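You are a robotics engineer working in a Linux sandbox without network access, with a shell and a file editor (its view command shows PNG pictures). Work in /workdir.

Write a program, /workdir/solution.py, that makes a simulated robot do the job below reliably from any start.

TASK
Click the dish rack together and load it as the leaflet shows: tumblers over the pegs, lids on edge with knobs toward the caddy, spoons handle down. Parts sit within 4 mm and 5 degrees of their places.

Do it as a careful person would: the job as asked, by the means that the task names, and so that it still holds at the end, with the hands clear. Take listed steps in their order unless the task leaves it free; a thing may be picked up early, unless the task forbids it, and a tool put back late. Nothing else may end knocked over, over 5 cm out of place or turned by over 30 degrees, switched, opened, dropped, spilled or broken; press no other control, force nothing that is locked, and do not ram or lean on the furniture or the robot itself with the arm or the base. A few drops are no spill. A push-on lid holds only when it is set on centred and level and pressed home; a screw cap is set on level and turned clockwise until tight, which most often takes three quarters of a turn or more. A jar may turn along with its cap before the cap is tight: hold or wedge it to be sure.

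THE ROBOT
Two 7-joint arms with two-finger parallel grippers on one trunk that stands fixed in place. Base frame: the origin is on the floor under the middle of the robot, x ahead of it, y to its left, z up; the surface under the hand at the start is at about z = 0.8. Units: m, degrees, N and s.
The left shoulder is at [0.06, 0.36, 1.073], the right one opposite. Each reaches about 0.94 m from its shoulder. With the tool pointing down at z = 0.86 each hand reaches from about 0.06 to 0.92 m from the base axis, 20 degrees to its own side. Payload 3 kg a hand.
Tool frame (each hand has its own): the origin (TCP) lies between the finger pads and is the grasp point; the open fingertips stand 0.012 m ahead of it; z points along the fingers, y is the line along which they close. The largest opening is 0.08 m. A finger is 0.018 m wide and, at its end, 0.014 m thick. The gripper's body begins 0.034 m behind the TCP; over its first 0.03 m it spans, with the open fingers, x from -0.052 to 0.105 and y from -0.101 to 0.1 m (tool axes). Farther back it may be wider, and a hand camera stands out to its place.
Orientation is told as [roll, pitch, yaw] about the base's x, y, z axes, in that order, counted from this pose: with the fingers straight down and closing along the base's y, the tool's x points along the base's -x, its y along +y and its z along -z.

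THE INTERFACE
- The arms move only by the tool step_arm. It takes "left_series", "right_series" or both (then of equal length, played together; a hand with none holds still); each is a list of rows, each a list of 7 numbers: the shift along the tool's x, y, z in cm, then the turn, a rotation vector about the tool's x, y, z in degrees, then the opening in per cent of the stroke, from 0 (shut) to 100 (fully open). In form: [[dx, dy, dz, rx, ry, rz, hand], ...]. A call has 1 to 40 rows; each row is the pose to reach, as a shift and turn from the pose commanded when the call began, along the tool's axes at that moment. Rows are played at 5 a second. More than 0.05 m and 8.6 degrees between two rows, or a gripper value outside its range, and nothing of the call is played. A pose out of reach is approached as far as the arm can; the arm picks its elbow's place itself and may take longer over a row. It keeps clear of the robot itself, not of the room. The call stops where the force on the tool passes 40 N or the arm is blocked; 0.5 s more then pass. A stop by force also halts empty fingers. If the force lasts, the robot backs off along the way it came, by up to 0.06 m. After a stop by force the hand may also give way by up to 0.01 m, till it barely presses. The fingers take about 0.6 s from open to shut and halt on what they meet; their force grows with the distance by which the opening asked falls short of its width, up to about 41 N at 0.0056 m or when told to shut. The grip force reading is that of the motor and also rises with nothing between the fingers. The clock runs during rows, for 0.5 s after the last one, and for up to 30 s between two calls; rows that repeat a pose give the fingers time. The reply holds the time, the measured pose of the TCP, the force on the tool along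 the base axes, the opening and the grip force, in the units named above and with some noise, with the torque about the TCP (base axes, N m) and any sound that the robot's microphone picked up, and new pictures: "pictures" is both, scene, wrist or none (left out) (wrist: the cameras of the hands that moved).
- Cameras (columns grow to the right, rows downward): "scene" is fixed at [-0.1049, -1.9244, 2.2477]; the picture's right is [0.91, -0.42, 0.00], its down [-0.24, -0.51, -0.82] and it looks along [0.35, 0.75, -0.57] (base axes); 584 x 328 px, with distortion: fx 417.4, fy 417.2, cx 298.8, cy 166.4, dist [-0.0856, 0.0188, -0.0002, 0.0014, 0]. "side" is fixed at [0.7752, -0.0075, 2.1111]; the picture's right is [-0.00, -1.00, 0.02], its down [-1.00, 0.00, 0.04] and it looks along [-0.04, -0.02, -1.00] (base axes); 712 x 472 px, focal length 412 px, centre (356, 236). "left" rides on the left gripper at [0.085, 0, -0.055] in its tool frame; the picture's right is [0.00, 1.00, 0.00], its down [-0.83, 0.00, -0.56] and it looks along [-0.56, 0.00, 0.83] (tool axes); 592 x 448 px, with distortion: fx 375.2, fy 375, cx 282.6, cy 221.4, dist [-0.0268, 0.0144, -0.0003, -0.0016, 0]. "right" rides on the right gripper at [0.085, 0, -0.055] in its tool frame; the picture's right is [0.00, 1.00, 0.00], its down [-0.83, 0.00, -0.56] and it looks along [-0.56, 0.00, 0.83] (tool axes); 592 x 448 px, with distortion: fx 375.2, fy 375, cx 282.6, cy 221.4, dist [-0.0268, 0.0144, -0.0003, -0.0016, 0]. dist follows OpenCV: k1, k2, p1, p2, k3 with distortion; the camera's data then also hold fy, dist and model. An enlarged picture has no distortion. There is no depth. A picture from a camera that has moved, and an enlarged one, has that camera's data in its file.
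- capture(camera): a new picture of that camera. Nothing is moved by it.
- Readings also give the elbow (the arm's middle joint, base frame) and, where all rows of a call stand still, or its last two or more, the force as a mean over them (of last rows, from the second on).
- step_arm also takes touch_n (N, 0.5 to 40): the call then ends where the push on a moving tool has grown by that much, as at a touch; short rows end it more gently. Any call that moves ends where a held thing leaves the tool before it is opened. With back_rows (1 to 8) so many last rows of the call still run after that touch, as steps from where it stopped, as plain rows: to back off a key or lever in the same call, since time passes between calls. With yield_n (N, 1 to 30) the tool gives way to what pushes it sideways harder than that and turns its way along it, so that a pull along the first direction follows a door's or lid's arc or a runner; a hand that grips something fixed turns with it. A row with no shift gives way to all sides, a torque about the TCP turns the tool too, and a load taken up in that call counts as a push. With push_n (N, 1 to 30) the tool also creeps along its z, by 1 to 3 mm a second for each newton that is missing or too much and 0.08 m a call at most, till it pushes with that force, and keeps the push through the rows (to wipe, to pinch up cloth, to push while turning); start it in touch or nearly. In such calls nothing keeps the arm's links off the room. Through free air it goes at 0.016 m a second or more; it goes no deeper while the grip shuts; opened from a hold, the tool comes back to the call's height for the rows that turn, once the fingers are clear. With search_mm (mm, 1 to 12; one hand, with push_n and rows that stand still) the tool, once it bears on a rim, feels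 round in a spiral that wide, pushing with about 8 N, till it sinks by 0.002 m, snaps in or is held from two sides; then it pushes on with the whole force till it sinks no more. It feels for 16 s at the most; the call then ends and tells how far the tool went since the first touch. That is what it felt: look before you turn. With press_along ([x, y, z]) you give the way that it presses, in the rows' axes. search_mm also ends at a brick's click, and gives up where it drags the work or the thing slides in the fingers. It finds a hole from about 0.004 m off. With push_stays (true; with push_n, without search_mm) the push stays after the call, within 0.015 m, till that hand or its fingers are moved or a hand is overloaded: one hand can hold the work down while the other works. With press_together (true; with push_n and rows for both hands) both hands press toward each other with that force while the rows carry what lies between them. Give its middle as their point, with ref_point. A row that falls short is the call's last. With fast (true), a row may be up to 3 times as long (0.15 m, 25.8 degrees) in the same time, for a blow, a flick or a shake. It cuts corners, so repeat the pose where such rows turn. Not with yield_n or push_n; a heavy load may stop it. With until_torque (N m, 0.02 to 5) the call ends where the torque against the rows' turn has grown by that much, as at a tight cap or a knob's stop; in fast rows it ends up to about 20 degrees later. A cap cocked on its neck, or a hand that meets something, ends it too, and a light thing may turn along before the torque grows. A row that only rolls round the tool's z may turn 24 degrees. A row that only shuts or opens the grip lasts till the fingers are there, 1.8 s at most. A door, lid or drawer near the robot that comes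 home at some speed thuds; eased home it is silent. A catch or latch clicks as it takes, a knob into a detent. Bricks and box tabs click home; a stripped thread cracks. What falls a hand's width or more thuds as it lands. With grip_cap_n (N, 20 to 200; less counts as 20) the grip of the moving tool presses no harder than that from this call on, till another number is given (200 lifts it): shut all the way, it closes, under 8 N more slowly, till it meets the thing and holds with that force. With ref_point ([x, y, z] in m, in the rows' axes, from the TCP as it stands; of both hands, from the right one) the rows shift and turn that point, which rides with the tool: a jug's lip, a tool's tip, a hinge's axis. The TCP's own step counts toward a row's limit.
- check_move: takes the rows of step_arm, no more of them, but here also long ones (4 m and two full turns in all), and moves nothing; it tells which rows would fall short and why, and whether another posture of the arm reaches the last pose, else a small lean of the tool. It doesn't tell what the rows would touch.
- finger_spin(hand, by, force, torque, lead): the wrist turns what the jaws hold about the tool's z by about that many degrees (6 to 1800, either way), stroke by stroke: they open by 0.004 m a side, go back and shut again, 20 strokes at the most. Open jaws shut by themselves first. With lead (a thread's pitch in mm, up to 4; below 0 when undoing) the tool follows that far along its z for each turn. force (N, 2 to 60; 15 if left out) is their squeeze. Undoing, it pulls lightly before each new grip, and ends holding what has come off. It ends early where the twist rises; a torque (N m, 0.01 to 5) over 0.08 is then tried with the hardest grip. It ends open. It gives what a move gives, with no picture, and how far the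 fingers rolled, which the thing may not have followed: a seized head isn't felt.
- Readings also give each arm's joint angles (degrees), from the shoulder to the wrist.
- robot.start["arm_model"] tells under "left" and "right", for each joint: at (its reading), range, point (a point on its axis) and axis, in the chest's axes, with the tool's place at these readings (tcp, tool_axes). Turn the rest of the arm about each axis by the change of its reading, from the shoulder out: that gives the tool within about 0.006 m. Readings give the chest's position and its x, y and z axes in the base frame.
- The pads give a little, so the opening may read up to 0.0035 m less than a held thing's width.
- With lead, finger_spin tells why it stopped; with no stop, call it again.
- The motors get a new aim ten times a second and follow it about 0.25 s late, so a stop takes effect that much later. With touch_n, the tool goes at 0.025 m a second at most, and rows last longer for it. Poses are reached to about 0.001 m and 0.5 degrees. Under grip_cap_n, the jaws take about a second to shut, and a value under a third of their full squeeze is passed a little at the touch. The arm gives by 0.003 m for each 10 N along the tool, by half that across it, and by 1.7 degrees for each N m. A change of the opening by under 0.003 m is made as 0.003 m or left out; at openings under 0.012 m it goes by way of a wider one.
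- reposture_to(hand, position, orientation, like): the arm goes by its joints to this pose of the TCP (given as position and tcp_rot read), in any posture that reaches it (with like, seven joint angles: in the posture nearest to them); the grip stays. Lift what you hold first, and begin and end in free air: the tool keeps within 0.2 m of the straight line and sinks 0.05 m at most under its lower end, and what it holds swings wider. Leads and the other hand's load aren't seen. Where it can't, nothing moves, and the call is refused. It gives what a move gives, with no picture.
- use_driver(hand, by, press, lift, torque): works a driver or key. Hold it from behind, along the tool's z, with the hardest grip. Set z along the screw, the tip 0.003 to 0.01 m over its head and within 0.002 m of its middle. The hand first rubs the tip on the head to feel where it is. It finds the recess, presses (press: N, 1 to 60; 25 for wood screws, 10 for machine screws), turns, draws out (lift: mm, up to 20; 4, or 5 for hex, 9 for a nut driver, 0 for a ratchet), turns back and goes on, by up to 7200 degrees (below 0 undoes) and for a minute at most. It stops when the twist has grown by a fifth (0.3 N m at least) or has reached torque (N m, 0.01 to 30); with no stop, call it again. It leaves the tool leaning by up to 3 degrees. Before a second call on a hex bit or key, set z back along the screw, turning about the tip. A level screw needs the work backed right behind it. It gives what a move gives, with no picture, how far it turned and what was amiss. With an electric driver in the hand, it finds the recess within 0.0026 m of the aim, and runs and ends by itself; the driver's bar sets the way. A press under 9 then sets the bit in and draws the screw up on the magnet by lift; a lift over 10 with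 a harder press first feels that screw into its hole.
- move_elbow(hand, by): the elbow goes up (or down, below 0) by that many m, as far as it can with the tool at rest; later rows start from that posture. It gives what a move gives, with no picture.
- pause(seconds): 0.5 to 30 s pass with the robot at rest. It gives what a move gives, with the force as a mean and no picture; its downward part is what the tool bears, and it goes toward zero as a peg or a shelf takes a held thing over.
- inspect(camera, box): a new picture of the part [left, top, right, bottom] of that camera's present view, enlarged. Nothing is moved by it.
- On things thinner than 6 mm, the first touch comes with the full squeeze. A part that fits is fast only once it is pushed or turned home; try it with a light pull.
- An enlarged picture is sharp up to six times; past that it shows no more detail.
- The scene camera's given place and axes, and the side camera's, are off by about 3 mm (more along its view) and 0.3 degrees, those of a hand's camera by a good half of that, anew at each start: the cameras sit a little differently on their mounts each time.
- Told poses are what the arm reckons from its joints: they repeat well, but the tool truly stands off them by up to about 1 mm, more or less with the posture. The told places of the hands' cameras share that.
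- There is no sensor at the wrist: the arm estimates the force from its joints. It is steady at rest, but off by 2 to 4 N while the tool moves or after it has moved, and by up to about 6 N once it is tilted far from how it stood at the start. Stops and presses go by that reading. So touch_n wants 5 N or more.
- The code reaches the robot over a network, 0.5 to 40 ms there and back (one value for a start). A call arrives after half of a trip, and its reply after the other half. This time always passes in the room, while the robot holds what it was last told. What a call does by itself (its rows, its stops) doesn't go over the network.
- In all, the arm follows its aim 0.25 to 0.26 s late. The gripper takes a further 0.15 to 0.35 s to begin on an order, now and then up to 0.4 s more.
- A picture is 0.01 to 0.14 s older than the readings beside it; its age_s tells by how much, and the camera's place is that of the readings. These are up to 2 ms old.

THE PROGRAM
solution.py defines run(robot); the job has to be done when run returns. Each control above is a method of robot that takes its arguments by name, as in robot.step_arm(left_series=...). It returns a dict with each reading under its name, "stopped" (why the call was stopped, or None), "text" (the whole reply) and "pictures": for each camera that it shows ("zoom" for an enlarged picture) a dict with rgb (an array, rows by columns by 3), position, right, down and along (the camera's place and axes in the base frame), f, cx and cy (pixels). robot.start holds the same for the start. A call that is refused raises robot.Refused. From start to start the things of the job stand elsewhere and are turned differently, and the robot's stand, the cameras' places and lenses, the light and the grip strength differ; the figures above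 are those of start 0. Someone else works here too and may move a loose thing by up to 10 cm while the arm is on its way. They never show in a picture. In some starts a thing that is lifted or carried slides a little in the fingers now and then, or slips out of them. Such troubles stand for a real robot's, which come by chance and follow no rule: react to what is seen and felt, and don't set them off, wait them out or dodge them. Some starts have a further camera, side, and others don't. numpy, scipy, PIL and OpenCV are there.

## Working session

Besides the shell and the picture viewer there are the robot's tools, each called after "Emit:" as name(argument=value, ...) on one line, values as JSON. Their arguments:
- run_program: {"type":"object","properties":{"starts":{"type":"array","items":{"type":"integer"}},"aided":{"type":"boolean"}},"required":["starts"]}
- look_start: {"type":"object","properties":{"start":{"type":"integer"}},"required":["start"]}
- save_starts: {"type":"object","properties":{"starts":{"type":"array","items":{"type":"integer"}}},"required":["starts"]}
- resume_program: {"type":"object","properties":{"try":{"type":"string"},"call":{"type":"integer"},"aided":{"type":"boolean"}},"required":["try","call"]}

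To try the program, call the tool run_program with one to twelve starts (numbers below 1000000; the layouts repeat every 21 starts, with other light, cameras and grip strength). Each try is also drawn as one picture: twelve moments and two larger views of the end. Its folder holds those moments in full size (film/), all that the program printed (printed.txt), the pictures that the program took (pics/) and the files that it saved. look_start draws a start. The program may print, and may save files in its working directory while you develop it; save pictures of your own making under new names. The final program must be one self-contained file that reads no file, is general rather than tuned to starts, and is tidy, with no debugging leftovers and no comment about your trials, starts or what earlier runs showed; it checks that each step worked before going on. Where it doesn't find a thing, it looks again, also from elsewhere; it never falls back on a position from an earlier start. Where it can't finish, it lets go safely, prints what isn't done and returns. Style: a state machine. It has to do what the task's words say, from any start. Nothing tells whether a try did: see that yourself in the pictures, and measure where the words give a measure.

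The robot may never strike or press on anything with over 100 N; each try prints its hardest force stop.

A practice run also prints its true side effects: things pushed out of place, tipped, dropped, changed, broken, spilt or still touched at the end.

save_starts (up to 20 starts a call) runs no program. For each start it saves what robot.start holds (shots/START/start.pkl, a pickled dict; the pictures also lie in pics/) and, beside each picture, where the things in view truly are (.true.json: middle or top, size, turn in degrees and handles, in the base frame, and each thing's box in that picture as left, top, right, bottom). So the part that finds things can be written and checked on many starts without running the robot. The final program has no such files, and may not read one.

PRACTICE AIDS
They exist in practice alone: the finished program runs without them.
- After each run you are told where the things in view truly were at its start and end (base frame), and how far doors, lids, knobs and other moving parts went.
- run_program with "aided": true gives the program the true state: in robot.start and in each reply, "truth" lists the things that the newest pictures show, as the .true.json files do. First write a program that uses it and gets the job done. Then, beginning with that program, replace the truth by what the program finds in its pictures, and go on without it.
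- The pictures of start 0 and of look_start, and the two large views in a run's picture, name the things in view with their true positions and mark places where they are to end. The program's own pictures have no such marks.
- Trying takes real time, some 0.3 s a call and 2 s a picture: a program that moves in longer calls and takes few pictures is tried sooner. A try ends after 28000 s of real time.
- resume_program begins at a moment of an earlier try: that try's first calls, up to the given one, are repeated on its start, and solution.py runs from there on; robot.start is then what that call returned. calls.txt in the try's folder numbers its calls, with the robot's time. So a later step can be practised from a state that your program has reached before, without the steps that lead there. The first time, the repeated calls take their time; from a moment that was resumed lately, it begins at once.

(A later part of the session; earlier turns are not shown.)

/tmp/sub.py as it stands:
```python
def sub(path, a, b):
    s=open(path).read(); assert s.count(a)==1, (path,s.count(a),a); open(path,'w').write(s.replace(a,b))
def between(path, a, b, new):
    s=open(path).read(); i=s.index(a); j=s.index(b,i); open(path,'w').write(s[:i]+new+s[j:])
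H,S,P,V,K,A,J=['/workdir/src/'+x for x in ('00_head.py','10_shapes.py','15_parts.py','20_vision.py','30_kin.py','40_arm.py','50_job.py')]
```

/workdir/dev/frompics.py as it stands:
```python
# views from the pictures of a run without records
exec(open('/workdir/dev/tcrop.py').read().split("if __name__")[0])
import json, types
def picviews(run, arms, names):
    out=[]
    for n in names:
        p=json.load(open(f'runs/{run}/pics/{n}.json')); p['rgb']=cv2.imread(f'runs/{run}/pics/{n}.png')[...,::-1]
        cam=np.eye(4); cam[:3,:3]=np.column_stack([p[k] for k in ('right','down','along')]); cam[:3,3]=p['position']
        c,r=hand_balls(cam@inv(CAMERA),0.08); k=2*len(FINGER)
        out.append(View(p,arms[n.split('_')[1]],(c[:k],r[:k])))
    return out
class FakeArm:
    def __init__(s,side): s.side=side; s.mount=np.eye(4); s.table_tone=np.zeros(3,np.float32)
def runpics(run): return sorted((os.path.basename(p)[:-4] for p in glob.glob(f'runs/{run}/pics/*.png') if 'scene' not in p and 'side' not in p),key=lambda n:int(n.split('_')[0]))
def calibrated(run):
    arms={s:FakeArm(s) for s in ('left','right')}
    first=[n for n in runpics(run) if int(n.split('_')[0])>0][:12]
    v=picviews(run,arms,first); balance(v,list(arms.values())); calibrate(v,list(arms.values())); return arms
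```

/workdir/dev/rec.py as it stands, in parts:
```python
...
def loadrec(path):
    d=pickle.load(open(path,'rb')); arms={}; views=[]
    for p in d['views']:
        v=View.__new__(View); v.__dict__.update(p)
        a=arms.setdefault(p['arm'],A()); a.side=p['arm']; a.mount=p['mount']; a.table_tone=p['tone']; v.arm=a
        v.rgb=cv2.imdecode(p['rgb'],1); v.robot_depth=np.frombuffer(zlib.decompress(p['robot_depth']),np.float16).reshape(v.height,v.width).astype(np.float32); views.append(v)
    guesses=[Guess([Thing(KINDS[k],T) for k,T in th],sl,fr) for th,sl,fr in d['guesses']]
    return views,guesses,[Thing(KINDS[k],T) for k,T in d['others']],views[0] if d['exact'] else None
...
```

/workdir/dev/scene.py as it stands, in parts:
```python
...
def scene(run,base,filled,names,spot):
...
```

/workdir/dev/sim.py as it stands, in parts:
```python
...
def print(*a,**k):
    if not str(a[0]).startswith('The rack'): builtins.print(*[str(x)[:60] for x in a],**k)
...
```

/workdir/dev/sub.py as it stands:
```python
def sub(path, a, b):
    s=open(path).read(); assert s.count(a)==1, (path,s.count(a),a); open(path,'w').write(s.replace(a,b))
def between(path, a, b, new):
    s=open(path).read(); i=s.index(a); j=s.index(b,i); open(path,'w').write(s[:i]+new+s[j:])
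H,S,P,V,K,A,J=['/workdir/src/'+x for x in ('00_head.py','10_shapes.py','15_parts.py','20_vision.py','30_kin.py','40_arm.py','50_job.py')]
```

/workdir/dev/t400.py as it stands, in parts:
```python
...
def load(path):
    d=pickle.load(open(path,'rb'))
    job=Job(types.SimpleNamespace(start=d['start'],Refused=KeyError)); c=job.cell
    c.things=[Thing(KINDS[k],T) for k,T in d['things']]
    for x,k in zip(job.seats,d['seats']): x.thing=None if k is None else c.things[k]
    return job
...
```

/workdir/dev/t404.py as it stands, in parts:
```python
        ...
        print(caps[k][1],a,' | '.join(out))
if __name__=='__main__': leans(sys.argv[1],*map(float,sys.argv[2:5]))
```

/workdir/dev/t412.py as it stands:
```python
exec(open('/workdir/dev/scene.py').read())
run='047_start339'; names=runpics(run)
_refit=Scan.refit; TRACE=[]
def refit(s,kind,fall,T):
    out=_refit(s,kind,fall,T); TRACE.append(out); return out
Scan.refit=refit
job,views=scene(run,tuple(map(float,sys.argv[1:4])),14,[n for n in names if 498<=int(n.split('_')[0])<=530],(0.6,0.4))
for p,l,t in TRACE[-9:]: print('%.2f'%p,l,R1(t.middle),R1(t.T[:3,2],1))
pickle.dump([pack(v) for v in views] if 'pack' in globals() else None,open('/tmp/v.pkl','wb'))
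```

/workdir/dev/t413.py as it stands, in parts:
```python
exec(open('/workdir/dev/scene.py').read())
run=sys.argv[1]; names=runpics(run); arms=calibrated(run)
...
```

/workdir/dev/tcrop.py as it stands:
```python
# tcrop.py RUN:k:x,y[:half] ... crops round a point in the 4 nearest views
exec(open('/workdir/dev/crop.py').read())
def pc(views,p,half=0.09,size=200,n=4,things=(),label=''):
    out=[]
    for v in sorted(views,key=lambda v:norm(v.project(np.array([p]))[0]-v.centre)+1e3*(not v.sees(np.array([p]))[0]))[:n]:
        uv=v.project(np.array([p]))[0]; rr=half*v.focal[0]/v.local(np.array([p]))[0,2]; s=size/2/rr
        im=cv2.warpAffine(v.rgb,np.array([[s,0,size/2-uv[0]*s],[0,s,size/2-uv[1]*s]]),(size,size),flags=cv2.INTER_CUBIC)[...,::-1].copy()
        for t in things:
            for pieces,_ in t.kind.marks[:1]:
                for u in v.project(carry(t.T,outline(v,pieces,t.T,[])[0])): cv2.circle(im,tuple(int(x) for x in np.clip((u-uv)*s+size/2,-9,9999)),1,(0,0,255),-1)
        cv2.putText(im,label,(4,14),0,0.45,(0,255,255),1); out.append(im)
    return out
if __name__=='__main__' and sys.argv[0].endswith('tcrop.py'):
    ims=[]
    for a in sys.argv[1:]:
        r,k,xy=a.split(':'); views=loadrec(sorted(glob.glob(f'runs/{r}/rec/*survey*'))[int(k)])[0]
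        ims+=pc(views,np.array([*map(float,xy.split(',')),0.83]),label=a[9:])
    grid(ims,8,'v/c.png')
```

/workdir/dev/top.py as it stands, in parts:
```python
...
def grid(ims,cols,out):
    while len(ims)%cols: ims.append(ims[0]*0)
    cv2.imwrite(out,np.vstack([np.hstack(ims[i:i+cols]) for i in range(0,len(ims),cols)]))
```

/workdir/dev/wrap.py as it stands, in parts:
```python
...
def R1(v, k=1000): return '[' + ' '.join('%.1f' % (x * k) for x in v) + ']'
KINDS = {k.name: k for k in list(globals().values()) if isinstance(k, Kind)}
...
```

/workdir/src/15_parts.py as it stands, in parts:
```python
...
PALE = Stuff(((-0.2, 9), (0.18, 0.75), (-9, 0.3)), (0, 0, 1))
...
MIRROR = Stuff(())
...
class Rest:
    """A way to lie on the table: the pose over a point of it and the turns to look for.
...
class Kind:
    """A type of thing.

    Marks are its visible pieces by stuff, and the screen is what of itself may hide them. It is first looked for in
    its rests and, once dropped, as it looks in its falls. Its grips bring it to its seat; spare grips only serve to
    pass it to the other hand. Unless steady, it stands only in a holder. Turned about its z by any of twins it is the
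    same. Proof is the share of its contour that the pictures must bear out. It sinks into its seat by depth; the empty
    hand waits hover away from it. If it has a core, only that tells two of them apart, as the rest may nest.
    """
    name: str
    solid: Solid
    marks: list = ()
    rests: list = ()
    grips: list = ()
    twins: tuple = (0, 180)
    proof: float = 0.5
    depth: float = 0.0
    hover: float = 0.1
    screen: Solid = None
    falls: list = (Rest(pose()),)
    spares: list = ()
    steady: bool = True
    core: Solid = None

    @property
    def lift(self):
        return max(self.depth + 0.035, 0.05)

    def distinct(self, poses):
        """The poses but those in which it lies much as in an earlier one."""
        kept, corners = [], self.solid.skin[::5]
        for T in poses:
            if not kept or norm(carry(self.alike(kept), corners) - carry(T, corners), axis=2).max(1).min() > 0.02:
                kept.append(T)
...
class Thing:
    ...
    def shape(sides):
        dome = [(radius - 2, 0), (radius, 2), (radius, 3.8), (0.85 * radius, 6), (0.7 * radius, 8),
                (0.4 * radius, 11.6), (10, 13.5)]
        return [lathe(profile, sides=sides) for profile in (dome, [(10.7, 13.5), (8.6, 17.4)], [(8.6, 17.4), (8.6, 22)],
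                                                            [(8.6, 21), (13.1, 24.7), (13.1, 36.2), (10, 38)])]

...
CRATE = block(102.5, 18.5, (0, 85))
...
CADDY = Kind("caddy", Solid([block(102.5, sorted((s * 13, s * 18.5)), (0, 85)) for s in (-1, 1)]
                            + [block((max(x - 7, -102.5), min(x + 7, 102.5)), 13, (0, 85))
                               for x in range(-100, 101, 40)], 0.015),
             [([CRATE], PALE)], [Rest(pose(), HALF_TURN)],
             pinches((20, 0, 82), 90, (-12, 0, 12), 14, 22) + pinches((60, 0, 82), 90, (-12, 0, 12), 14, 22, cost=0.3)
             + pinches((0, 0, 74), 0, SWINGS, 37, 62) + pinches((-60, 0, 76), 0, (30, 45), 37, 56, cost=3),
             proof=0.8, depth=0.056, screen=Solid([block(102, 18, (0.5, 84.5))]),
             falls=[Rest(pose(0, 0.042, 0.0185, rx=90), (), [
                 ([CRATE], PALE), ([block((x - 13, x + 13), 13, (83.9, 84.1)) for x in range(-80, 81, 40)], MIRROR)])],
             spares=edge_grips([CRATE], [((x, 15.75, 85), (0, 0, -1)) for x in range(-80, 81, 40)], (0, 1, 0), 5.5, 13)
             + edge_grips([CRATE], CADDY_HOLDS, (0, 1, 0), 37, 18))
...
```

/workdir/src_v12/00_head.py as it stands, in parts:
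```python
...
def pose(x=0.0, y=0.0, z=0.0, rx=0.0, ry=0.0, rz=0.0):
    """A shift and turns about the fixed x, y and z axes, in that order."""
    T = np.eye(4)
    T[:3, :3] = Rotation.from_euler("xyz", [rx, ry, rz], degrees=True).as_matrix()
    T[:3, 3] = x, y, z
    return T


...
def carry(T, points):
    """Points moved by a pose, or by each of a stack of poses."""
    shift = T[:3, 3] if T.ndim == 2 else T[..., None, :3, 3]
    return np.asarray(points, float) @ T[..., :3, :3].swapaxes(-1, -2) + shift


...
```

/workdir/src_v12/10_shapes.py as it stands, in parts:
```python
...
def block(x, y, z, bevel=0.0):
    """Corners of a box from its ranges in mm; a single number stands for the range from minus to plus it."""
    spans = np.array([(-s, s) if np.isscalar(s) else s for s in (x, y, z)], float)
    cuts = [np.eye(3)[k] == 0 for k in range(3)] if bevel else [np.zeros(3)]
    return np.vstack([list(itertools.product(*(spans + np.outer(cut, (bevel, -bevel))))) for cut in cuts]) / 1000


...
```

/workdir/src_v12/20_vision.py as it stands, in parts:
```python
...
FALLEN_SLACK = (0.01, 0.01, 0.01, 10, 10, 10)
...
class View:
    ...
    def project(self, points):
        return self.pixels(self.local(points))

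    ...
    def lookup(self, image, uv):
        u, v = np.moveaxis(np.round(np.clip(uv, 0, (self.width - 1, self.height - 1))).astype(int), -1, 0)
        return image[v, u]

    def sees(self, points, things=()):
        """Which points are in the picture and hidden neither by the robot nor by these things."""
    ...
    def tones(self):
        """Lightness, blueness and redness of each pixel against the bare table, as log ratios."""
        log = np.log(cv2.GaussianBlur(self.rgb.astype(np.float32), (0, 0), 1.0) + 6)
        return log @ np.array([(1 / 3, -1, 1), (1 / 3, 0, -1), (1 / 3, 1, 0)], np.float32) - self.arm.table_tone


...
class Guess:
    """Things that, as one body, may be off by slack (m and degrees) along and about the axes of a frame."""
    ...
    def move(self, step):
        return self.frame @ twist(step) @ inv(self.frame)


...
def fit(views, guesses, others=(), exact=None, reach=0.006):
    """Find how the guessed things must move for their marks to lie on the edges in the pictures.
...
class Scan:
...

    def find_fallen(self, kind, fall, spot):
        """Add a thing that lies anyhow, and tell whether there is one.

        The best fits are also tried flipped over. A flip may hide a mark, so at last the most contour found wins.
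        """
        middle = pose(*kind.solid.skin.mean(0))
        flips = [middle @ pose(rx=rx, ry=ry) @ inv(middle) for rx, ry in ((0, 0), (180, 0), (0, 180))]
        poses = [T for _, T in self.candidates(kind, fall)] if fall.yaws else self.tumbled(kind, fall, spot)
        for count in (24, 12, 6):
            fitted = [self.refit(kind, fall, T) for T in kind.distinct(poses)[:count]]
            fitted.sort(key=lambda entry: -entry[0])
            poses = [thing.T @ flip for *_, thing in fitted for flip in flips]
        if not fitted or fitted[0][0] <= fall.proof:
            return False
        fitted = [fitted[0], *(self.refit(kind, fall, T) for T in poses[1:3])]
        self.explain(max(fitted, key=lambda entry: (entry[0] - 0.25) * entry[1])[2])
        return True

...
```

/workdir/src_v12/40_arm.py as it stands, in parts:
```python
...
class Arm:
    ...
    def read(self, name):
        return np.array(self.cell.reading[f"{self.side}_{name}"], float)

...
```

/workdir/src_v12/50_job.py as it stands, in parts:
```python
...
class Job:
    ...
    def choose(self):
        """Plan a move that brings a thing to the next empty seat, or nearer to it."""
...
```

```bash
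cd /workdir && python dev/t412.py 0.7613 -0.1004 -0.1; cat dev/regress.py | head -60
```

```text
before 281 MB
survey 49s 368 MB
mat[679.8 -521.7 802.0]-1 z[0.0 -0.0 1.0]; leaflet on its stand[1084.5 -461.0 955.0]0 z[0.0 0.0 1.0]; panel holder[511.0 187.1 810.5]80 z[0.0 0.0 1.0]; spoon[526.8 -22.2 805.6]100; spoon[516.7 -100.0 805.6]99; spoon[501.1 42.5 805.4]92; spoon[489.2 -280.1 805.3]97; spoon[525.6 -176.9 805.3]88; caddy[605.3 414.8 818.4]-79 z[-1.0 -0.2 0.0];
0.00 1175 [605.6 414.2 817.7] [-0.7 -0.1 -0.7]
0.00 1678 [605.5 414.4 818.2] [0.7 0.1 0.7]
0.00 1175 [605.6 414.3 817.7] [-0.7 -0.1 -0.7]
1.00 1173 [605.3 414.8 818.3] [1.0 0.2 0.0]
0.86 1519 [605.3 414.8 818.4] [-1.0 -0.2 0.0]
0.00 1676 [605.5 414.4 818.3] [0.7 0.1 0.7]
0.00 1174 [605.6 414.3 817.7] [-0.7 -0.1 -0.7]
0.86 1519 [605.3 414.8 818.4] [-1.0 -0.2 0.0]
0.86 1519 [605.3 414.8 818.4] [-1.0 -0.2 0.0]
# regress.py part/of [cases]: redo the surveys that followed a trouble
exec(open('/workdir/dev/tcrop.py').read().split("if __name__")[0])
import re, types
def cases():
    out=[]
    for d in sorted(glob.glob('runs/0[345]*')):
        r=os.path.basename(d)
        if int(r[:3])<31 or not os.path.exists(d+'/log.txt'): continue
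        log=open(d+'/log.txt').read(); paths=sorted(glob.glob(d+'/rec/*survey*')); last=None
        for k,p in enumerate(paths):
            n=int(p[-15:-11]); j=log.find(f'  #{n-1} ')
            if j<0 or 'STATE recover' not in log[:j]: continue
            i=log.rindex('STATE recover',0,j); msg=log[:i].splitlines()[-1]
            if i!=last and ('left the hand' in msg or 'TROUBLE' not in msg or 'missed' in msg or "isn't seen" in msg): out.append(f'{r}:{k}')
            last=i
    return out
def redo(r,k):
    path=sorted(glob.glob(f'runs/{r}/rec/*survey*'))[int(k)]; n=int(path[-15:-11]); views,_,known,_=loadrec(path); t=time.time()
    d=pickle.load(open([p for p in sorted(glob.glob(f'runs/{r}/rec/state*')) if int(p[-8:-4])<=n][-1],'rb'))
    log=open(f'runs/{r}/log.txt').read(); j=log.index(f'  #{n-1} '); i=log.rindex('STATE recover',0,j); name=log[i+14:log.index('\n',i)]
    spot=np.array(eval(re.findall(r'p=(\[.*?\])',log[:i])[-1])[:2])
    job=Job.__new__(Job); job.seats=leaflet(); job.cell=types.SimpleNamespace(things=[Thing(KINDS[k_],T) for k_,T in d['things']],arms=[])
    for x,k_ in zip(job.seats,d['seats']): x.thing=None if k_ is None else job.cell.things[k_]
    if not job.find(STAND): job.cell.things.append(Thing(STAND, job.find(MAT)[0].T @ pose(0.29, 0.34)))
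    at=[s.name for s in job.seats].index(name); Job.seat=property(lambda s: next((x for x in s.seats[at:] if not x.thing),None))
    old=[(x.kind,x.middle) for x in job.cell.things]; seat=job.seat
    job.tour=lambda: views; job.surveys=1; job.in_doubt=True; job.last_seen=spot; notes=[]
    if seat.carrier:
        ms=[fit(views,[Guess([Thing(seat.kind,seat.T@l)],ASLANT_SLACK)],job.rack,reach=0.01)[0].support for l in seat.leans]; notes.append('seat=%.2f'%max(ms))
    calls=[]; _refit=Scan.refit; _ff=Scan.find_fallen
    def refit(s,*a): calls.append(_refit(s,*a)); return calls[-1]
    def ff(s,kind,*a):
        n=len(calls); ok=_ff(s,kind,*a)
        if len(calls)>n: notes.append('<'+(' '.join('%.2f/%d%s'%(c[0],c[1],'*'*(c[2] is s.known[-1])) for c in [max(calls[-8:-2],key=lambda c:c[0]),*calls[-2:]]) if ok else '%.2f'%max(c[0] for c in calls[n:]))+'>')
        return ok
    Scan.refit,Scan.find_fallen=refit,ff
    try: job.survey()
    finally: Scan.refit,Scan.find_fallen=_refit,_ff
    new=[x for x in job.cell.things if not any(kd is x.kind and norm(m-x.middle)<0.005 for kd,m in old)]
    truth=[np.array(o['middle']) for v in views for o in getattr(v,'truth',[]) if 'middle' in o]
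    err=lambda x: 1000*min([norm(m-x.middle) for m in truth],default=9)
    print(f'{r}:{k}',name,'%.0fs'%(time.time()-t),*notes,'FILLED' if seat.thing else '',*[f"{x.kind.name} {R1(x.middle)} z{R1(x.T[:3,2],1)};" for x in new],*['MISSING '+kind.name for kind in SEARCH_ORDER if job.missing(kind)],flush=True)
    pickle.dump([(t.kind.name,t.T) for t in job.cell.things],open(f'sv/new_{r}_{k}.pkl','wb'))
    pickle.dump([im for x in new[:1] for im in pc(views,x.middle,half=max(0.09,norm(x.kind.solid.high-x.kind.solid.low)*0.7),n=2,things=[x],label=f'{r[:3]}.{r[9:]}:{k}')],open(f'/tmp/rs_{r}_{k}.pkl','wb'))
if sys.argv[1]=='list': print(len(cases()),*cases())
elif sys.argv[1]=='show': grid([im for a in sys.argv[2:] for im in pickle.load(open('/tmp/rs_%s_%s.pkl'%tuple(a.split(':')),'rb'))],8,'v/c.png')
else:
    a,b=map(int,sys.argv[1].split('/'))
    for c in ([c for c in cases() if any(c.startswith(p) for p in sys.argv[2:])] if sys.argv[2:] else cases())[a::b]:
        try: redo(*c.split(':'))
        except Exception as e: import traceback; print(c,'ERROR',traceback.format_exc()[-300:],flush=True)
```

```bash
cd /workdir && python dev/regress.py list | cut -c1-2500; ls /tmp/*.log /tmp/*.txt 2>/dev/null | head -30
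```

```text
156 031_start0:1 031_start1:1 031_start1:2 031_start1:3 031_start19:1 031_start31:2 031_start7:1 031_start7:2 031_start8:1 031_start8:3 032_start0:1 032_start1:1 032_start10:1 032_start11:1 032_start12:1 032_start2:1 032_start3:1 032_start4:1 032_start5:1 032_start6:1 032_start8:1 032_start9:1 035_start0:1 035_start1:1 035_start10:1 035_start12:1 035_start2:1 035_start3:1 035_start5:1 035_start8:1 036_start0:1 036_start0:2 036_start1:1 036_start10:1 036_start10:3 036_start2:1 036_start3:1 036_start3:2 036_start5:1 036_start5:2 038_start0:1 038_start0:2 038_start0:3 038_start0:6 038_start1:1 038_start1:3 038_start10:1 038_start10:2 038_start10:3 038_start10:4 038_start11:1 038_start11:3 038_start2:1 038_start2:3 038_start3:2 038_start3:3 038_start3:4 038_start4:1 038_start4:3 038_start4:4 038_start5:1 038_start5:2 038_start6:1 038_start6:2 038_start6:3 038_start6:4 038_start6:5 038_start7:1 038_start7:3 038_start7:6 038_start8:1 038_start8:2 038_start8:3 038_start8:6 038_start9:1 038_start9:2 038_start9:3 038_start9:4 039_start12:2 039_start12:3 039_start12:4 039_start15:1 039_start15:2 039_start16:1 039_start16:2 039_start16:3 039_start16:6 039_start17:1 039_start17:2 039_start19:1 039_start19:4 039_start19:5 039_start19:6 039_start20:1 039_start20:2 040_start210:1 040_start210:3 040_start210:4 040_start213:1 040_start215:1 040_start217:1 040_start219:1 040_start222:2 040_start227:2 042_start0:1 042_start0:3 042_start0:4 042_start0:5 042_start0:6 042_start0:7 042_start0:8 042_start0:12 042_start1:1 042_start1:2 042_start1:5 042_start1:6 042_start1:9 042_start1:12 042_start1:13 042_start12:1 042_start12:2 042_start13:1 042_start14:1 042_start14:3 042_start14:4 042_start14:5 042_start14:6 042_start15:1 042_start15:2 042_start15:3 042_start15:4 042_start15:5 042_start16:2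 042_start16:5 042_start17:1 042_start17:2 042_start17:3 042_start17:7 042_start17:9 042_start18:1 042_start18:2 042_start18:4 042_start18:5 042_start18:6 042_start19:1 042_start19:2 042_start19:3 042_start19:4 042_start19:6 042_start19:7 042_start2:1 042_start2:2 042_start2:3 042_start20:1 042_start20:10 053_start335:1
/tmp/a.txt
/tmp/b.txt
/tmp/full1.txt
/tmp/o314.txt
/tmp/r0.txt
/tmp/r1.txt
```

```bash
cd /workdir && cat /tmp/r0.txt /tmp/r1.txt | grep -o "^[0-9a-z_:]* [a-z]* [a-z0-9]*\|<[0-9./* ]*/[0-9./* ]*>" | tr '\n' ' ' | sed 's/ \(0[0-9][0-9]_\)/\n\1/g' | grep "<" | python -c "
import sys,re
for l in sys.stdin:
    for g in re.findall(r'<(.*?)>',l):
        e=[(float(a),int(b)) for a,b in re.findall(r'([0-9.]+)/(\d+)',g)]
        c=[max(range(len(e)),key=lambda k:(e[k][0]-t)*e[k][1]) for t in (0.25,0.5)]
        if 'caddy' in l or c[0]!=c[1]: print(l.split('<')[0],g,c)
"; wc -l /tmp/r0.txt /tmp/r1.txt
```

```text
031_start19:1 caddy 68s  1.00/1177 0.76/1981 0.76/1982* [2, 0]
039_start15:2 caddy 45s  0.92/622* 0.53/1086 0.53/1086 [0, 0]
039_start19:4 caddy 63s  0.94/1271 0.79/1901 0.79/1900* [1, 0]
039_start20:2 caddy 68s  0.99/1322 0.75/2031* 0.75/2029 [1, 0]
042_start0:8 caddy 57s  0.95/1111 0.79/1467* 0.79/1473 [2, 0]
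042_start1:13 caddy 79s  0.66/882* 0.51/1098 0.51/1104 [0, 0]
042_start14:6 caddy 50s  0.99/725 0.80/1092* 0.80/1092 [1, 0]
042_start18:5 caddy 39s  0.89/647 0.77/844* 0.77/844 [1, 0]
042_start15:5 caddy 58s  1.00/1261 0.76/2025* 0.76/2025 [1, 0]
042_start17:7 caddy 67s  0.99/496 0.88/1220* 0.87/1220 [1, 1]
042_start18:6 caddy 66s  0.98/1328 0.72/2252 0.72/2253* [2, 0]
042_start19:7 caddy 40s  1.00/598 0.88/763 0.88/763* [1, 0]
   78 /tmp/r0.txt
   77 /tmp/r1.txt
  155 total
```

```bash
cd /workdir && cat > dev/t414.py <<'EOF'
exec(open('/workdir/dev/scene.py').read())
cases='031_start19:1 039_start15:2 039_start19:4 039_start20:2 042_start0:8 042_start1:13 042_start14:6 042_start18:5 042_start15:5 042_start17:7 042_start18:6 042_start19:7 339'.split()
def load_case(c):
    if c=='339':
        run='047_start339'; views=picviews(run,calibrated(run),[n for n in runpics(run) if 498<=int(n.split('_')[0])<=530])
        T=pose(0.6053,0.4148,0.8184,rz=-79)@pose(rx=90)@pose(z=-0.0425); return views,Thing(CADDY,T),[]
    r,k=c.split(':'); views=loadrec(sorted(glob.glob(f'runs/{r}/rec/*survey*'))[int(k)])[0]
    things=[Thing(KINDS[k_],T) for k_,T in pickle.load(open(f'sv/new_{r}_{k}.pkl','rb'))]
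    cad=[t for t in things if t.kind is CADDY][0]; return views,cad,[t for t in things if t is not cad]
if __name__=='__main__':
  ims=[]
  for c in cases:
    views,cad,others=load_case(c); out=[]
    mid=pose(z=0.0425)
    for marks in (CADDY.falls[0].marks[1][0],[block((x-0.05,x+0.05),10,(83.9,84.1)) for m in range(-80,81,40) for x in (m-13,m+13)],
                  [block((x-0.05,x+0.05),8,(84.9,85.1)) for m in range(-80,81,40) for x in (m-13,m+13)]):
        looks=replace(CADDY,marks=[([CRATE],PALE),(marks,MIRROR)]); e=[]
        for flip in (pose(),mid@pose(rx=180)@inv(mid)):
            m,=fit(views,[Guess([Thing(looks,cad.T@flip)],FALLEN_SLACK)],others,reach=0.01)
            b,=fit(views,[Guess([Thing(CADDY,m.move@cad.T@flip)],FALLEN_SLACK)],others,reach=0.01)
            e.append('%d/%d'%(m.support*m.length-b.support*b.length,m.length-b.length))
        out.append(' '.join(e))
    print(c,' | '.join(out),flush=True)
    ims+=pc(views,cad.middle,half=0.14,n=4,things=[],label=c)
  grid(ims,8,'v/c.png')
EOF
python dev/t414.py
```

```text
031_start19:1 335/805 0/0 | 200/431 0/0 | 140/408 0/0
039_start15:2 0/0 1/464 | 0/0 0/397 | 0/0 0/317
039_start19:4 305/629 0/0 | 207/399 0/0 | 116/399 0/0
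039_start20:2 209/708 0/0 | 10/343 0/0 | 22/357 0/0
042_start0:8 100/356 0/0 | 81/186 0/0 | 48/316 0/0
042_start1:13 635/841 0/0 | 555/666 0/0 | 403/534 0/0
042_start14:6 150/366 0/0 | 80/237 0/0 | 32/233 0/0
042_start18:5 72/197 0/0 | 26/120 0/0 | 13/104 0/0
042_start15:5 278/764 0/0 | 18/372 0/0 | 19/368 0/0
042_start17:7 577/724 0/0 | 461/519 0/0 | 330/411 0/0
042_start18:6 367/925 0/0 | 61/499 0/0 | 72/464 0/0
042_start19:7 69/165 0/0 | 21/105 0/0 | 10/86 8/9
339 134/346 0/0 | 12/166 0/0 | 44/245 0/0
```

View /workdir/v/c.png

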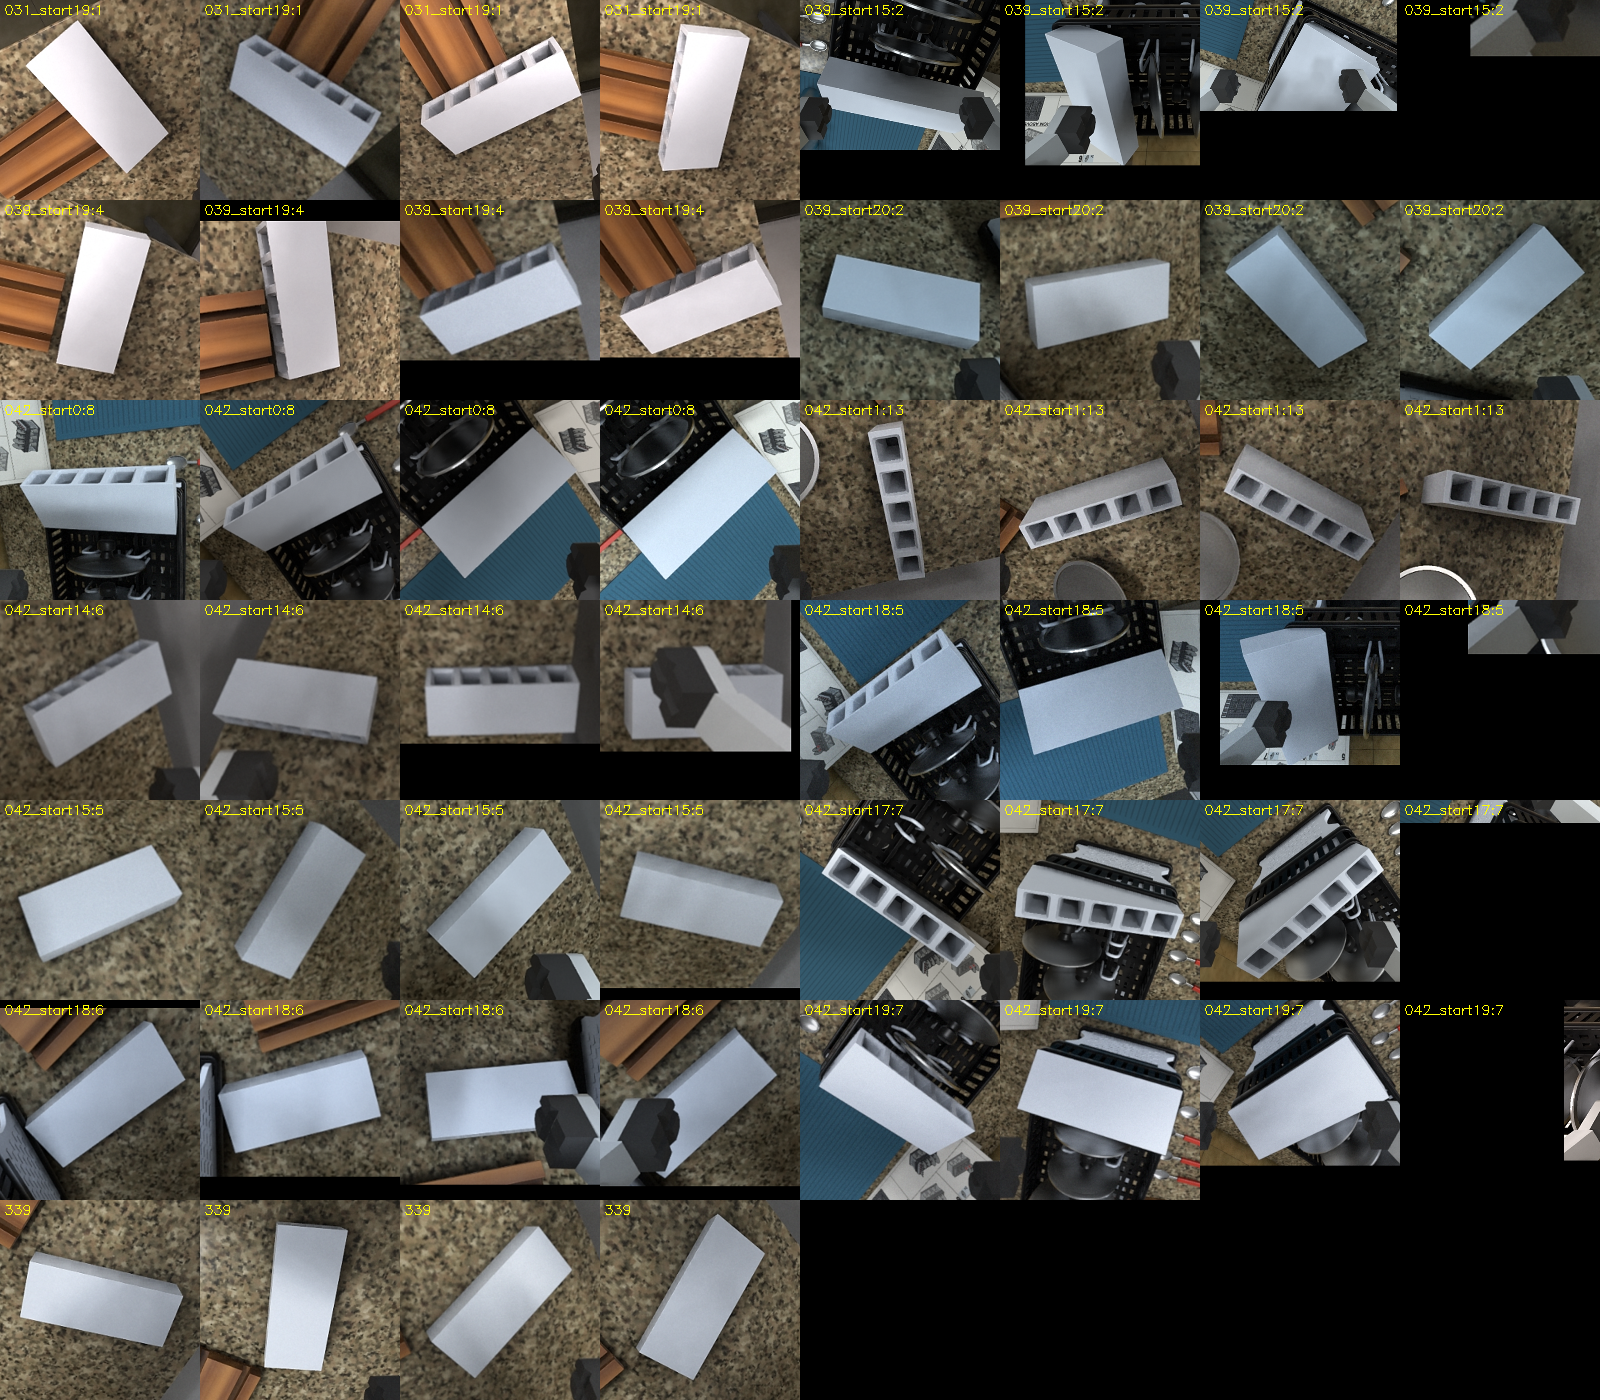

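```bash
cd /workdir && cat > dev/t415.py <<'EOF'
exec(open('/workdir/dev/t414.py').read().split("if __name__")[0])
M=np.array([(x,0,85) for x in range(-80,81,20)])/1000
for c in cases:
    views,cad,others=load_case(c); out=[]; mid=pose(z=0.0425)
    for flip in (pose(),mid@pose(rx=180)@inv(mid)):
        th=Thing(CADDY,cad.T@flip); e=[]; pts=carry(th.T,M)
        for v in views:
            seen=v.sees(pts,others+th.screens); L=v.lookup(v.tones()[...,0],v.project(pts))
            d=(np.diff(L)*(-1)**np.arange(8))[seen[1:]&seen[:-1]]
            if len(d): e.append('%.2f/%d'%(d.mean(),len(d)))
        out.append(' '.join(e))
    print(c,' | '.join(out),flush=True)
EOF
python dev/t415.py
```

```text
031_start19:1 0.06/8 0.48/8 0.71/8 -0.06/8 0.43/8 1.01/1 0.64/8 | 
039_start15:2  | 0.01/8 0.01/7
039_start19:4 0.01/8 0.18/8 0.26/8 0.07/8 0.24/8 0.03/8 0.31/8 | 
039_start20:2 0.01/8 0.01/8 0.02/8 -0.00/5 0.00/8 -0.01/8 0.00/8 0.01/8 | 
042_start0:8 0.44/8 0.41/8 0.54/8 | 
042_start1:13 0.79/8 0.93/2 0.87/3 0.95/8 1.00/8 0.97/8 | 
042_start14:6 0.42/8 0.01/8 -0.04/4 0.09/2 0.13/8 | 
042_start18:5 0.48/8 | 
042_start15:5 -0.00/8 0.00/8 -0.01/4 0.00/8 -0.00/8 0.01/8 0.01/8 -0.00/8 | 
042_start17:7 0.82/8 1.34/8 0.99/8 | 
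042_start18:6 0.00/3 0.03/5 0.05/8 0.01/8 -0.00/8 0.01/5 0.02/7 0.00/7 -0.02/1 -0.05/2 0.02/7 -0.00/7 | 
042_start19:7 -0.03/8 | 
339 -0.01/8 -0.04/8 -0.00/8 0.03/8 0.00/8 0.01/8 | 
```

```bash
cd /workdir && cat > dev/t415.py <<'EOF'
exec(open('/workdir/dev/t414.py').read().split("if __name__")[0])
M=np.array([[(x,y,85) for x in range(-80,81,20)] for y in (-16,-8,0,8,16)])/1000
for c in cases:
    views,cad,others=load_case(c); out=[]; mid=pose(z=0.0425)
    for flip in (pose(),mid@pose(rx=180)@inv(mid)):
        th=Thing(CADDY,cad.T@flip); e=[]; pts=carry(th.T,M)
        for v in views:
            seen=v.sees(pts[2],others+th.screens); L=v.lookup(v.tones()[...,0],v.project(pts))
            d=(np.diff(L)*(-1)**np.arange(8))[:,seen[1:]&seen[:-1]]
            if d.size: e.append('%.2f,%.2f/%d'%(d.mean(1)[1:-1].max(),np.median(d,1).max(),d.shape[1]))
        out.append(' '.join(e))
    print(c,' | '.join(out),flush=True)
EOF
python dev/t415.py
```

```text
031_start19:1 0.21,0.21/8 0.81,0.81/8 0.91,0.84/8 -0.01,0.01/8 0.74,0.73/8 1.05,1.05/1 0.79,0.79/8 | 
039_start15:2  | 0.01,0.04/8 0.01,0.15/7
039_start19:4 0.01,0.05/8 0.44,0.44/8 0.52,0.49/8 0.08,0.13/8 0.41,0.38/8 0.08,0.09/8 0.51,0.50/8 | 
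039_start20:2 0.01,0.06/8 0.03,0.03/8 0.04,0.05/8 -0.00,0.01/5 0.00,0.01/8 0.00,0.01/8 0.01,0.01/8 0.01,0.03/8 | 
042_start0:8 0.50,0.47/8 0.44,0.50/8 0.60,0.59/8 | 
042_start1:13 0.97,0.99/8 1.02,1.02/2 1.18,1.26/3 1.10,1.10/8 1.39,1.34/8 1.27,1.36/8 | 
042_start14:6 0.88,0.91/8 0.15,0.18/8 0.16,0.16/4 0.24,0.24/2 0.30,0.29/8 | 
042_start18:5 0.56,0.55/8 | 
042_start15:5 0.01,0.02/8 0.00,0.04/8 0.02,0.02/4 0.01,0.02/8 -0.00,-0.00/8 0.01,0.03/8 0.03,0.06/8 0.00,0.01/8 | 
042_start17:7 0.92,0.92/8 1.57,1.52/8 1.49,1.49/8 | 
042_start18:6 0.07,0.08/3 0.03,0.04/5 0.05,0.05/8 0.02,0.03/8 0.02,0.01/8 0.03,0.02/5 0.02,0.03/7 0.00,0.02/7 -0.02,0.08/1 -0.01,0.18/2 0.03,0.02/7 0.00,0.00/7 | 
042_start19:7 0.17,0.17/8 | 
339 0.00,0.01/8 -0.01,-0.02/8 0.00,0.00/8 0.04,0.04/8 0.00,0.02/8 0.01,0.02/8 | 
```

```bash
cd /workdir && python - <<'EOF'
exec(open('/workdir/dev/sub.py').read())
sub(P,'''    hand waits hover away from it. If it has a core, only that tells two of them apart, as the rest may nest.
''','''    hand waits hover away from it. If it has a core, only that tells two of them apart, as the rest may nest. Its
    comb, if any, is rows of points that lie by turns in a mouth and on a rib.
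''')
sub(P,'''    core: Solid = None

''','''    core: Solid = None
    comb: np.ndarray = None

''')
sub(P,'''             falls=[Rest(pose(0, 0.042, 0.0185, rx=90), (), [
                 ([CRATE], PALE), ([block((x - 13, x + 13), 13, (83.9, 84.1)) for x in range(-80, 81, 40)], MIRROR)])],
''','''             falls=[Rest(pose(0, 0.042, 0.0185, rx=90))],
             comb=np.array([[(x, y, 85) for x in range(-80, 81, 20)] for y in (0, -8, 8)]) / 1000,
''')
sub(V,'''    def find_fallen(self, kind, fall, spot):
        """Add a thing that lies anyhow, and tell whether there is one.

        The best fits are also tried flipped over. A flip may hide a mark, so at last the most contour found wins.
        """''','''    def ribbing(self, thing):
        """How well the pictures bear out that the thing's mouths are darker than the ribs between them."""
        total = 0.0
        for view in self.views if thing.kind.comb is not None else ():
            points = carry(thing.T, thing.kind.comb)
            seen = view.sees(points[0], [*self.known, *thing.screens])
            steps = np.diff(view.lookup(view.tones()[..., 0], view.project(points))) * (-1) ** np.arange(len(seen) - 1)
            total += (steps[:, seen[1:] & seen[:-1]] - 0.1).sum(1).max()
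        return total

    def find_fallen(self, kind, fall, spot):
        """Add a thing that lies anyhow, and tell whether there is one.

        The best fits are also tried flipped over. A flip may hide a mark, so at last the most evidence found wins.
        """''')
sub(V,'''key=lambda entry: (entry[0] - 0.25) * entry[1])[2])''','''key=lambda entry: (entry[0] - 0.25) * entry[1] + 100 * self.ribbing(entry[2]))[2])''')
EOF
cat >> dev/t412.py <<'EOF'
t=time.time()
try:
    job.choose(); m=job.move
    while m: print(m.arm.side,'%.1f'%m.cost,R1(m.grip.T[:3,3]),R1(m.grip.T[:3,2],1),R1(m.end[:3,3]), 'heave',R1(m.take.heave) if m.take else ''); m=m.onward
except Trouble as e: print(e)
print(time.time()-t)
EOF
export OMP_NUM_THREADS=1; python dev/t412.py 0.7613 -0.1004 -0.1 > /tmp/a.txt 2>&1 &
python dev/regress.py 0/1 031_start19:1 039_start15:2 039_start19:4 039_start20:2 042_start0:8 042_start1:13 > /tmp/b.txt 2>&1; wait; cat /tmp/a.txt /tmp/b.txt
```

```text
before 279 MB
survey 35s 360 MB
mat[679.8 -521.7 802.0]-1 z[0.0 -0.0 1.0]; leaflet on its stand[1084.5 -461.0 955.0]0 z[0.0 0.0 1.0]; panel holder[511.0 187.1 810.5]80 z[0.0 0.0 1.0]; spoon[526.8 -22.2 805.6]100; spoon[516.7 -100.0 805.6]99; spoon[501.1 42.5 805.4]92; spoon[489.2 -280.1 805.3]97; spoon[525.6 -176.9 805.3]88; caddy[605.3 414.8 818.3]-79 z[1.0 0.2 0.0];
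0.00 1174 [605.6 414.3 817.7] [-0.7 -0.1 -0.7]
0.00 1173 [605.6 414.3 817.7] [0.7 0.1 0.7]
0.00 1175 [605.6 414.2 817.7] [-0.7 -0.1 -0.7]
1.00 1173 [605.3 414.8 818.3] [-1.0 -0.2 -0.0]
1.00 1173 [605.3 414.8 818.3] [1.0 0.2 0.0]
0.00 1174 [605.6 414.3 817.7] [0.7 0.1 0.7]
0.00 1174 [605.6 414.3 817.7] [-0.7 -0.1 -0.7]
1.00 1173 [605.3 414.8 818.3] [1.0 0.2 0.0]
1.00 1173 [605.3 414.8 818.3] [1.0 0.2 0.0]
left 7.5 [40.0 15.8 84.0] [0.0 0.0 -1.0] [660.0 220.0 800.0] heave [-51.9 -9.7 49.7]
6.445273160934448
031_start19:1 caddy 37s seat=0.17 <1.00/1177* 1.00/1177 1.00/1177>  caddy [555.8 398.6 829.7] z[0.2 -0.9 0.3];
039_start15:2 caddy 30s seat=0.42 <0.92/622* 0.92/622 0.92/622>  caddy [764.7 -273.6 1034.2] z[0.0 -0.9 -0.5];
039_start19:4 caddy 40s seat=0.14 <0.94/1271 0.94/1271 0.94/1271*>  caddy [540.9 414.0 818.4] z[0.2 -1.0 0.0];
039_start20:2 caddy 45s seat=0.06 <0.99/1322 0.99/1322* 0.99/1322>  caddy [775.3 255.4 818.8] z[0.9 -0.5 -0.0];
042_start0:8 caddy 40s seat=0.42 <0.95/1111 0.95/1111* 0.95/1111>  caddy [748.1 -188.3 1035.4] z[-0.1 -0.9 0.5];
042_start1:13 caddy 50s seat=0.14 <0.94>  caddy [576.6 433.3 842.3] z[-0.0 0.0 1.0]; MISSING large lid
```

```bash
cd /workdir && cat runs/054_*/log.txt | grep TRIAL | awk '{print $2, "tilt", $3, "dy", $5}' | sort | awk '{a[$1]=a[$1]" "$3"/"$5} END{for(k in a) print k, a[k]}'; cat runs/053_*/printed.txt | grep END | cut -c1-250
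```

```text
0  90/-1.0 90/-1.0 90/-1.0 90/-1.2 90/-1.2 90/-1.9 90/-1.9 90/-2.0 90/-2.0 91/-0.8 91/-0.9 91/-0.9 91/-0.9 91/-1.0 91/-1.0 91/-1.1 91/-1.1 91/-1.8 91/-1.8 91/-1.9 91/-1.9 91/-1.9 91/-1.9 91/-2.0 91/-2.0 91/-2.0 91/-2.0 91/-2.0 91/-2.0 91/-2.0 91/-2.0 91/-2.1 91/-2.1 91/-2.1 91/-2.1 91/-2.1 91/-2.1 93/-3.0 95/-2.8
1  100/-2.9 100/-3.1 100/-3.9 100/-4.0 90/-0.9 90/-0.9 90/-0.9 90/-1.0 90/-1.2 90/-1.9 90/-1.9 90/-2.0 90/-2.0 90/-2.1 90/-2.1 91/-0.9 91/-1.0 91/-1.8 91/-1.9 91/-1.9 91/-1.9 91/-2.0 91/-2.0 91/-2.0 91/-2.1 91/-2.1 91/-2.2 92/-1.8 92/-1.9 92/-2.0 92/-2.1 92/-2.2 92/-2.9 92/-2.9 92/-2.9 92/-3.0 93/-2.9 94/-3.0
2  100/-3.0 90/-1.9 90/-1.9 91/-1.1 91/-1.8 91/-1.9 91/-2.0 91/-2.0 91/-2.0 91/-2.0 91/-2.0 91/-2.2 91/-3.0 92/-1.9 92/-1.9 92/-2.1 92/-2.1 92/-2.2 92/-2.9 92/-2.9 92/-2.9 92/-2.9 92/-3.0 92/-3.0 92/-3.0 92/-3.0 92/-3.1 93/-1.9 93/-2.0 93/-2.2 93/-2.9 93/-2.9 93/-3.0 93/-3.1 94/-2.9 94/-3.0 94/-3.1
3  90/-1.0 90/-1.0 90/-1.8 90/-1.9 90/-2.0 90/-2.0 90/-2.1 91/-0.9 91/-0.9 91/-1.1 91/-1.9 91/-1.9 91/-1.9 91/-1.9 91/-2.0 91/-2.0 91/-2.0 91/-2.0 91/-2.0 91/-2.0 91/-2.0 91/-2.0 91/-2.0 91/-2.0 91/-2.1 91/-2.1 91/-2.3 91/-2.3 91/-2.9 92/-1.9 92/-2.0 92/-2.0 92/-2.9 92/-3.0 92/-3.1 93/-2.9 93/-3.0
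END 761 74 1040 92; 762 4 1040 92; 762 -64 1023 91; 762 -136 1022 94; 762 -205 1045 0; 722 -202 1045 0; 684 -204 1045 0;
END 760 36 1040 91; 761 -35 1040 92; 696 -371 982 88; 761 -104 1023 92; 762 -176 1020 100; 802 -243 1045 0; 761 -243 1045 0; 720 -243 1045 0;
END 752 63 1040 91; 757 -7 1040 91; 700 -362 983 88; 762 -78 1020 100; 767 -146 1023 90; 813 -212 1045 0; 734 -218 1045 0; 693 -221 1045 0;
END 760 76 1040 91; 761 6 1040 91; 691 -364 1026 88; 761 -63 1023 91; 761 -133 1023 91; 763 -197 1045 4; 723 -197 1045 5; 684 -197 1045 4; 803 -196 1045 5;
END 758 96 1040 91; 758 26 1040 91; 673 -339 1026 88; 759 -43 1023 91; 759 -114 1023 91; 761 -183 1045 0; 720 -184 1045 0; 681 -186 1045 0;
END 772 -8 1039 95; 773 -77 1040 92; 772 -146 1023 91; 772 -216 1023 91; 852 -286 1045 0; 772 -286 1045 0; 732 -279 1045 5;
END 761 -15 1040 91; 760 -85 1040 91; 761 -154 1023 91; 761 -226 1022 95; 839 -295 1045 0; 718 -295 1045 0; 680 -293 1045 0;
END 761 22 1040 92; 762 -48 1040 91; 763 -117 1023 92; 763 -187 1023 91; 764 -255 1045 0; 724 -258 1045 0; 684 -258 1045 0;
END 759 34 1040 91; 760 -36 1040 92; 760 -105 1023 91; 761 -175 1023 91; 761 -244 1045 0; 721 -244 1045 0; 681 -245 1045 0;
END 769 106 1040 91; 764 37 1040 91; 760 -32 1023 91; 755 -102 1023 90; 830 -177 1045 0; 749 -172 1045 0; 710 -169 1045 0;
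END 761 44 1040 91; 761 -26 1040 91; 761 -95 1023 91; 761 -165 1023 91; 761 -236 1045 0; 721 -236 1045 0; 680 -235 1045 0;
END 752 63 1040 91; 756 -7 1040 91; 761 -76 1023 91; 766 -146 1023 91; 770 -216 1045 0; 731 -219 1045 0; 691 -222 1045 0;
```

```bash
cd /workdir && cat runs/04[0-9]_*/log.txt runs/05[0-4]_*/log.txt 2>/dev/null | grep -E "^#[0-9]+ lid [1-4] [lr][0-9]+/[0-9]+ \[[^]]*\] [0-9.]+ " | python -c "
import sys,re,numpy as np
r=[]
for l in sys.stdin:
    m=re.search(r'lid (\d).*\[(.*)\] ([0-9.]+)',l); r.append((int(m[1]),*map(float,m[2].split()),float(m[3])))
r=np.array(r); d=np.linalg.norm(r[:,1:4],axis=1)
for big in (1,0):
    s=(r[:,0]<3)==big; print(s.sum(),'dist',np.histogram(d[s],[0,2,3,4,5,6,7,8,10,14,99])[0],'turn',np.histogram(r[s,4],[0,2,3,4,5,6,7,8,9,10,14,99])[0])
"; cat runs/054_*/log.txt | grep TRIAL | awk '$3>=94 || $9>6 {print $2,$3,$5,$9}' | tr '\n' ';'
```

```text
58 dist [ 2 28 27  1  0  0  0  0  0  0] turn [ 2 31 23  2  0  0  0  0  0  0  0]
138 dist [84 46  2  5  1  0  0  0  0  0] turn [19 23 45 38  8  0  0  0  5  0  0]
1 94 -3.0 4.3;2 100 -3.0 5.6;2 94 -3.1 4.7;3 93 -3.0 6.2;1 100 -4.0 9.7;0 95 -2.8 5.1;1 100 -3.9 9.5;1 100 -2.9 9.6;2 94 -2.9 4.8;2 94 -3.0 4.1;1 100 -3.1 9.6;
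```

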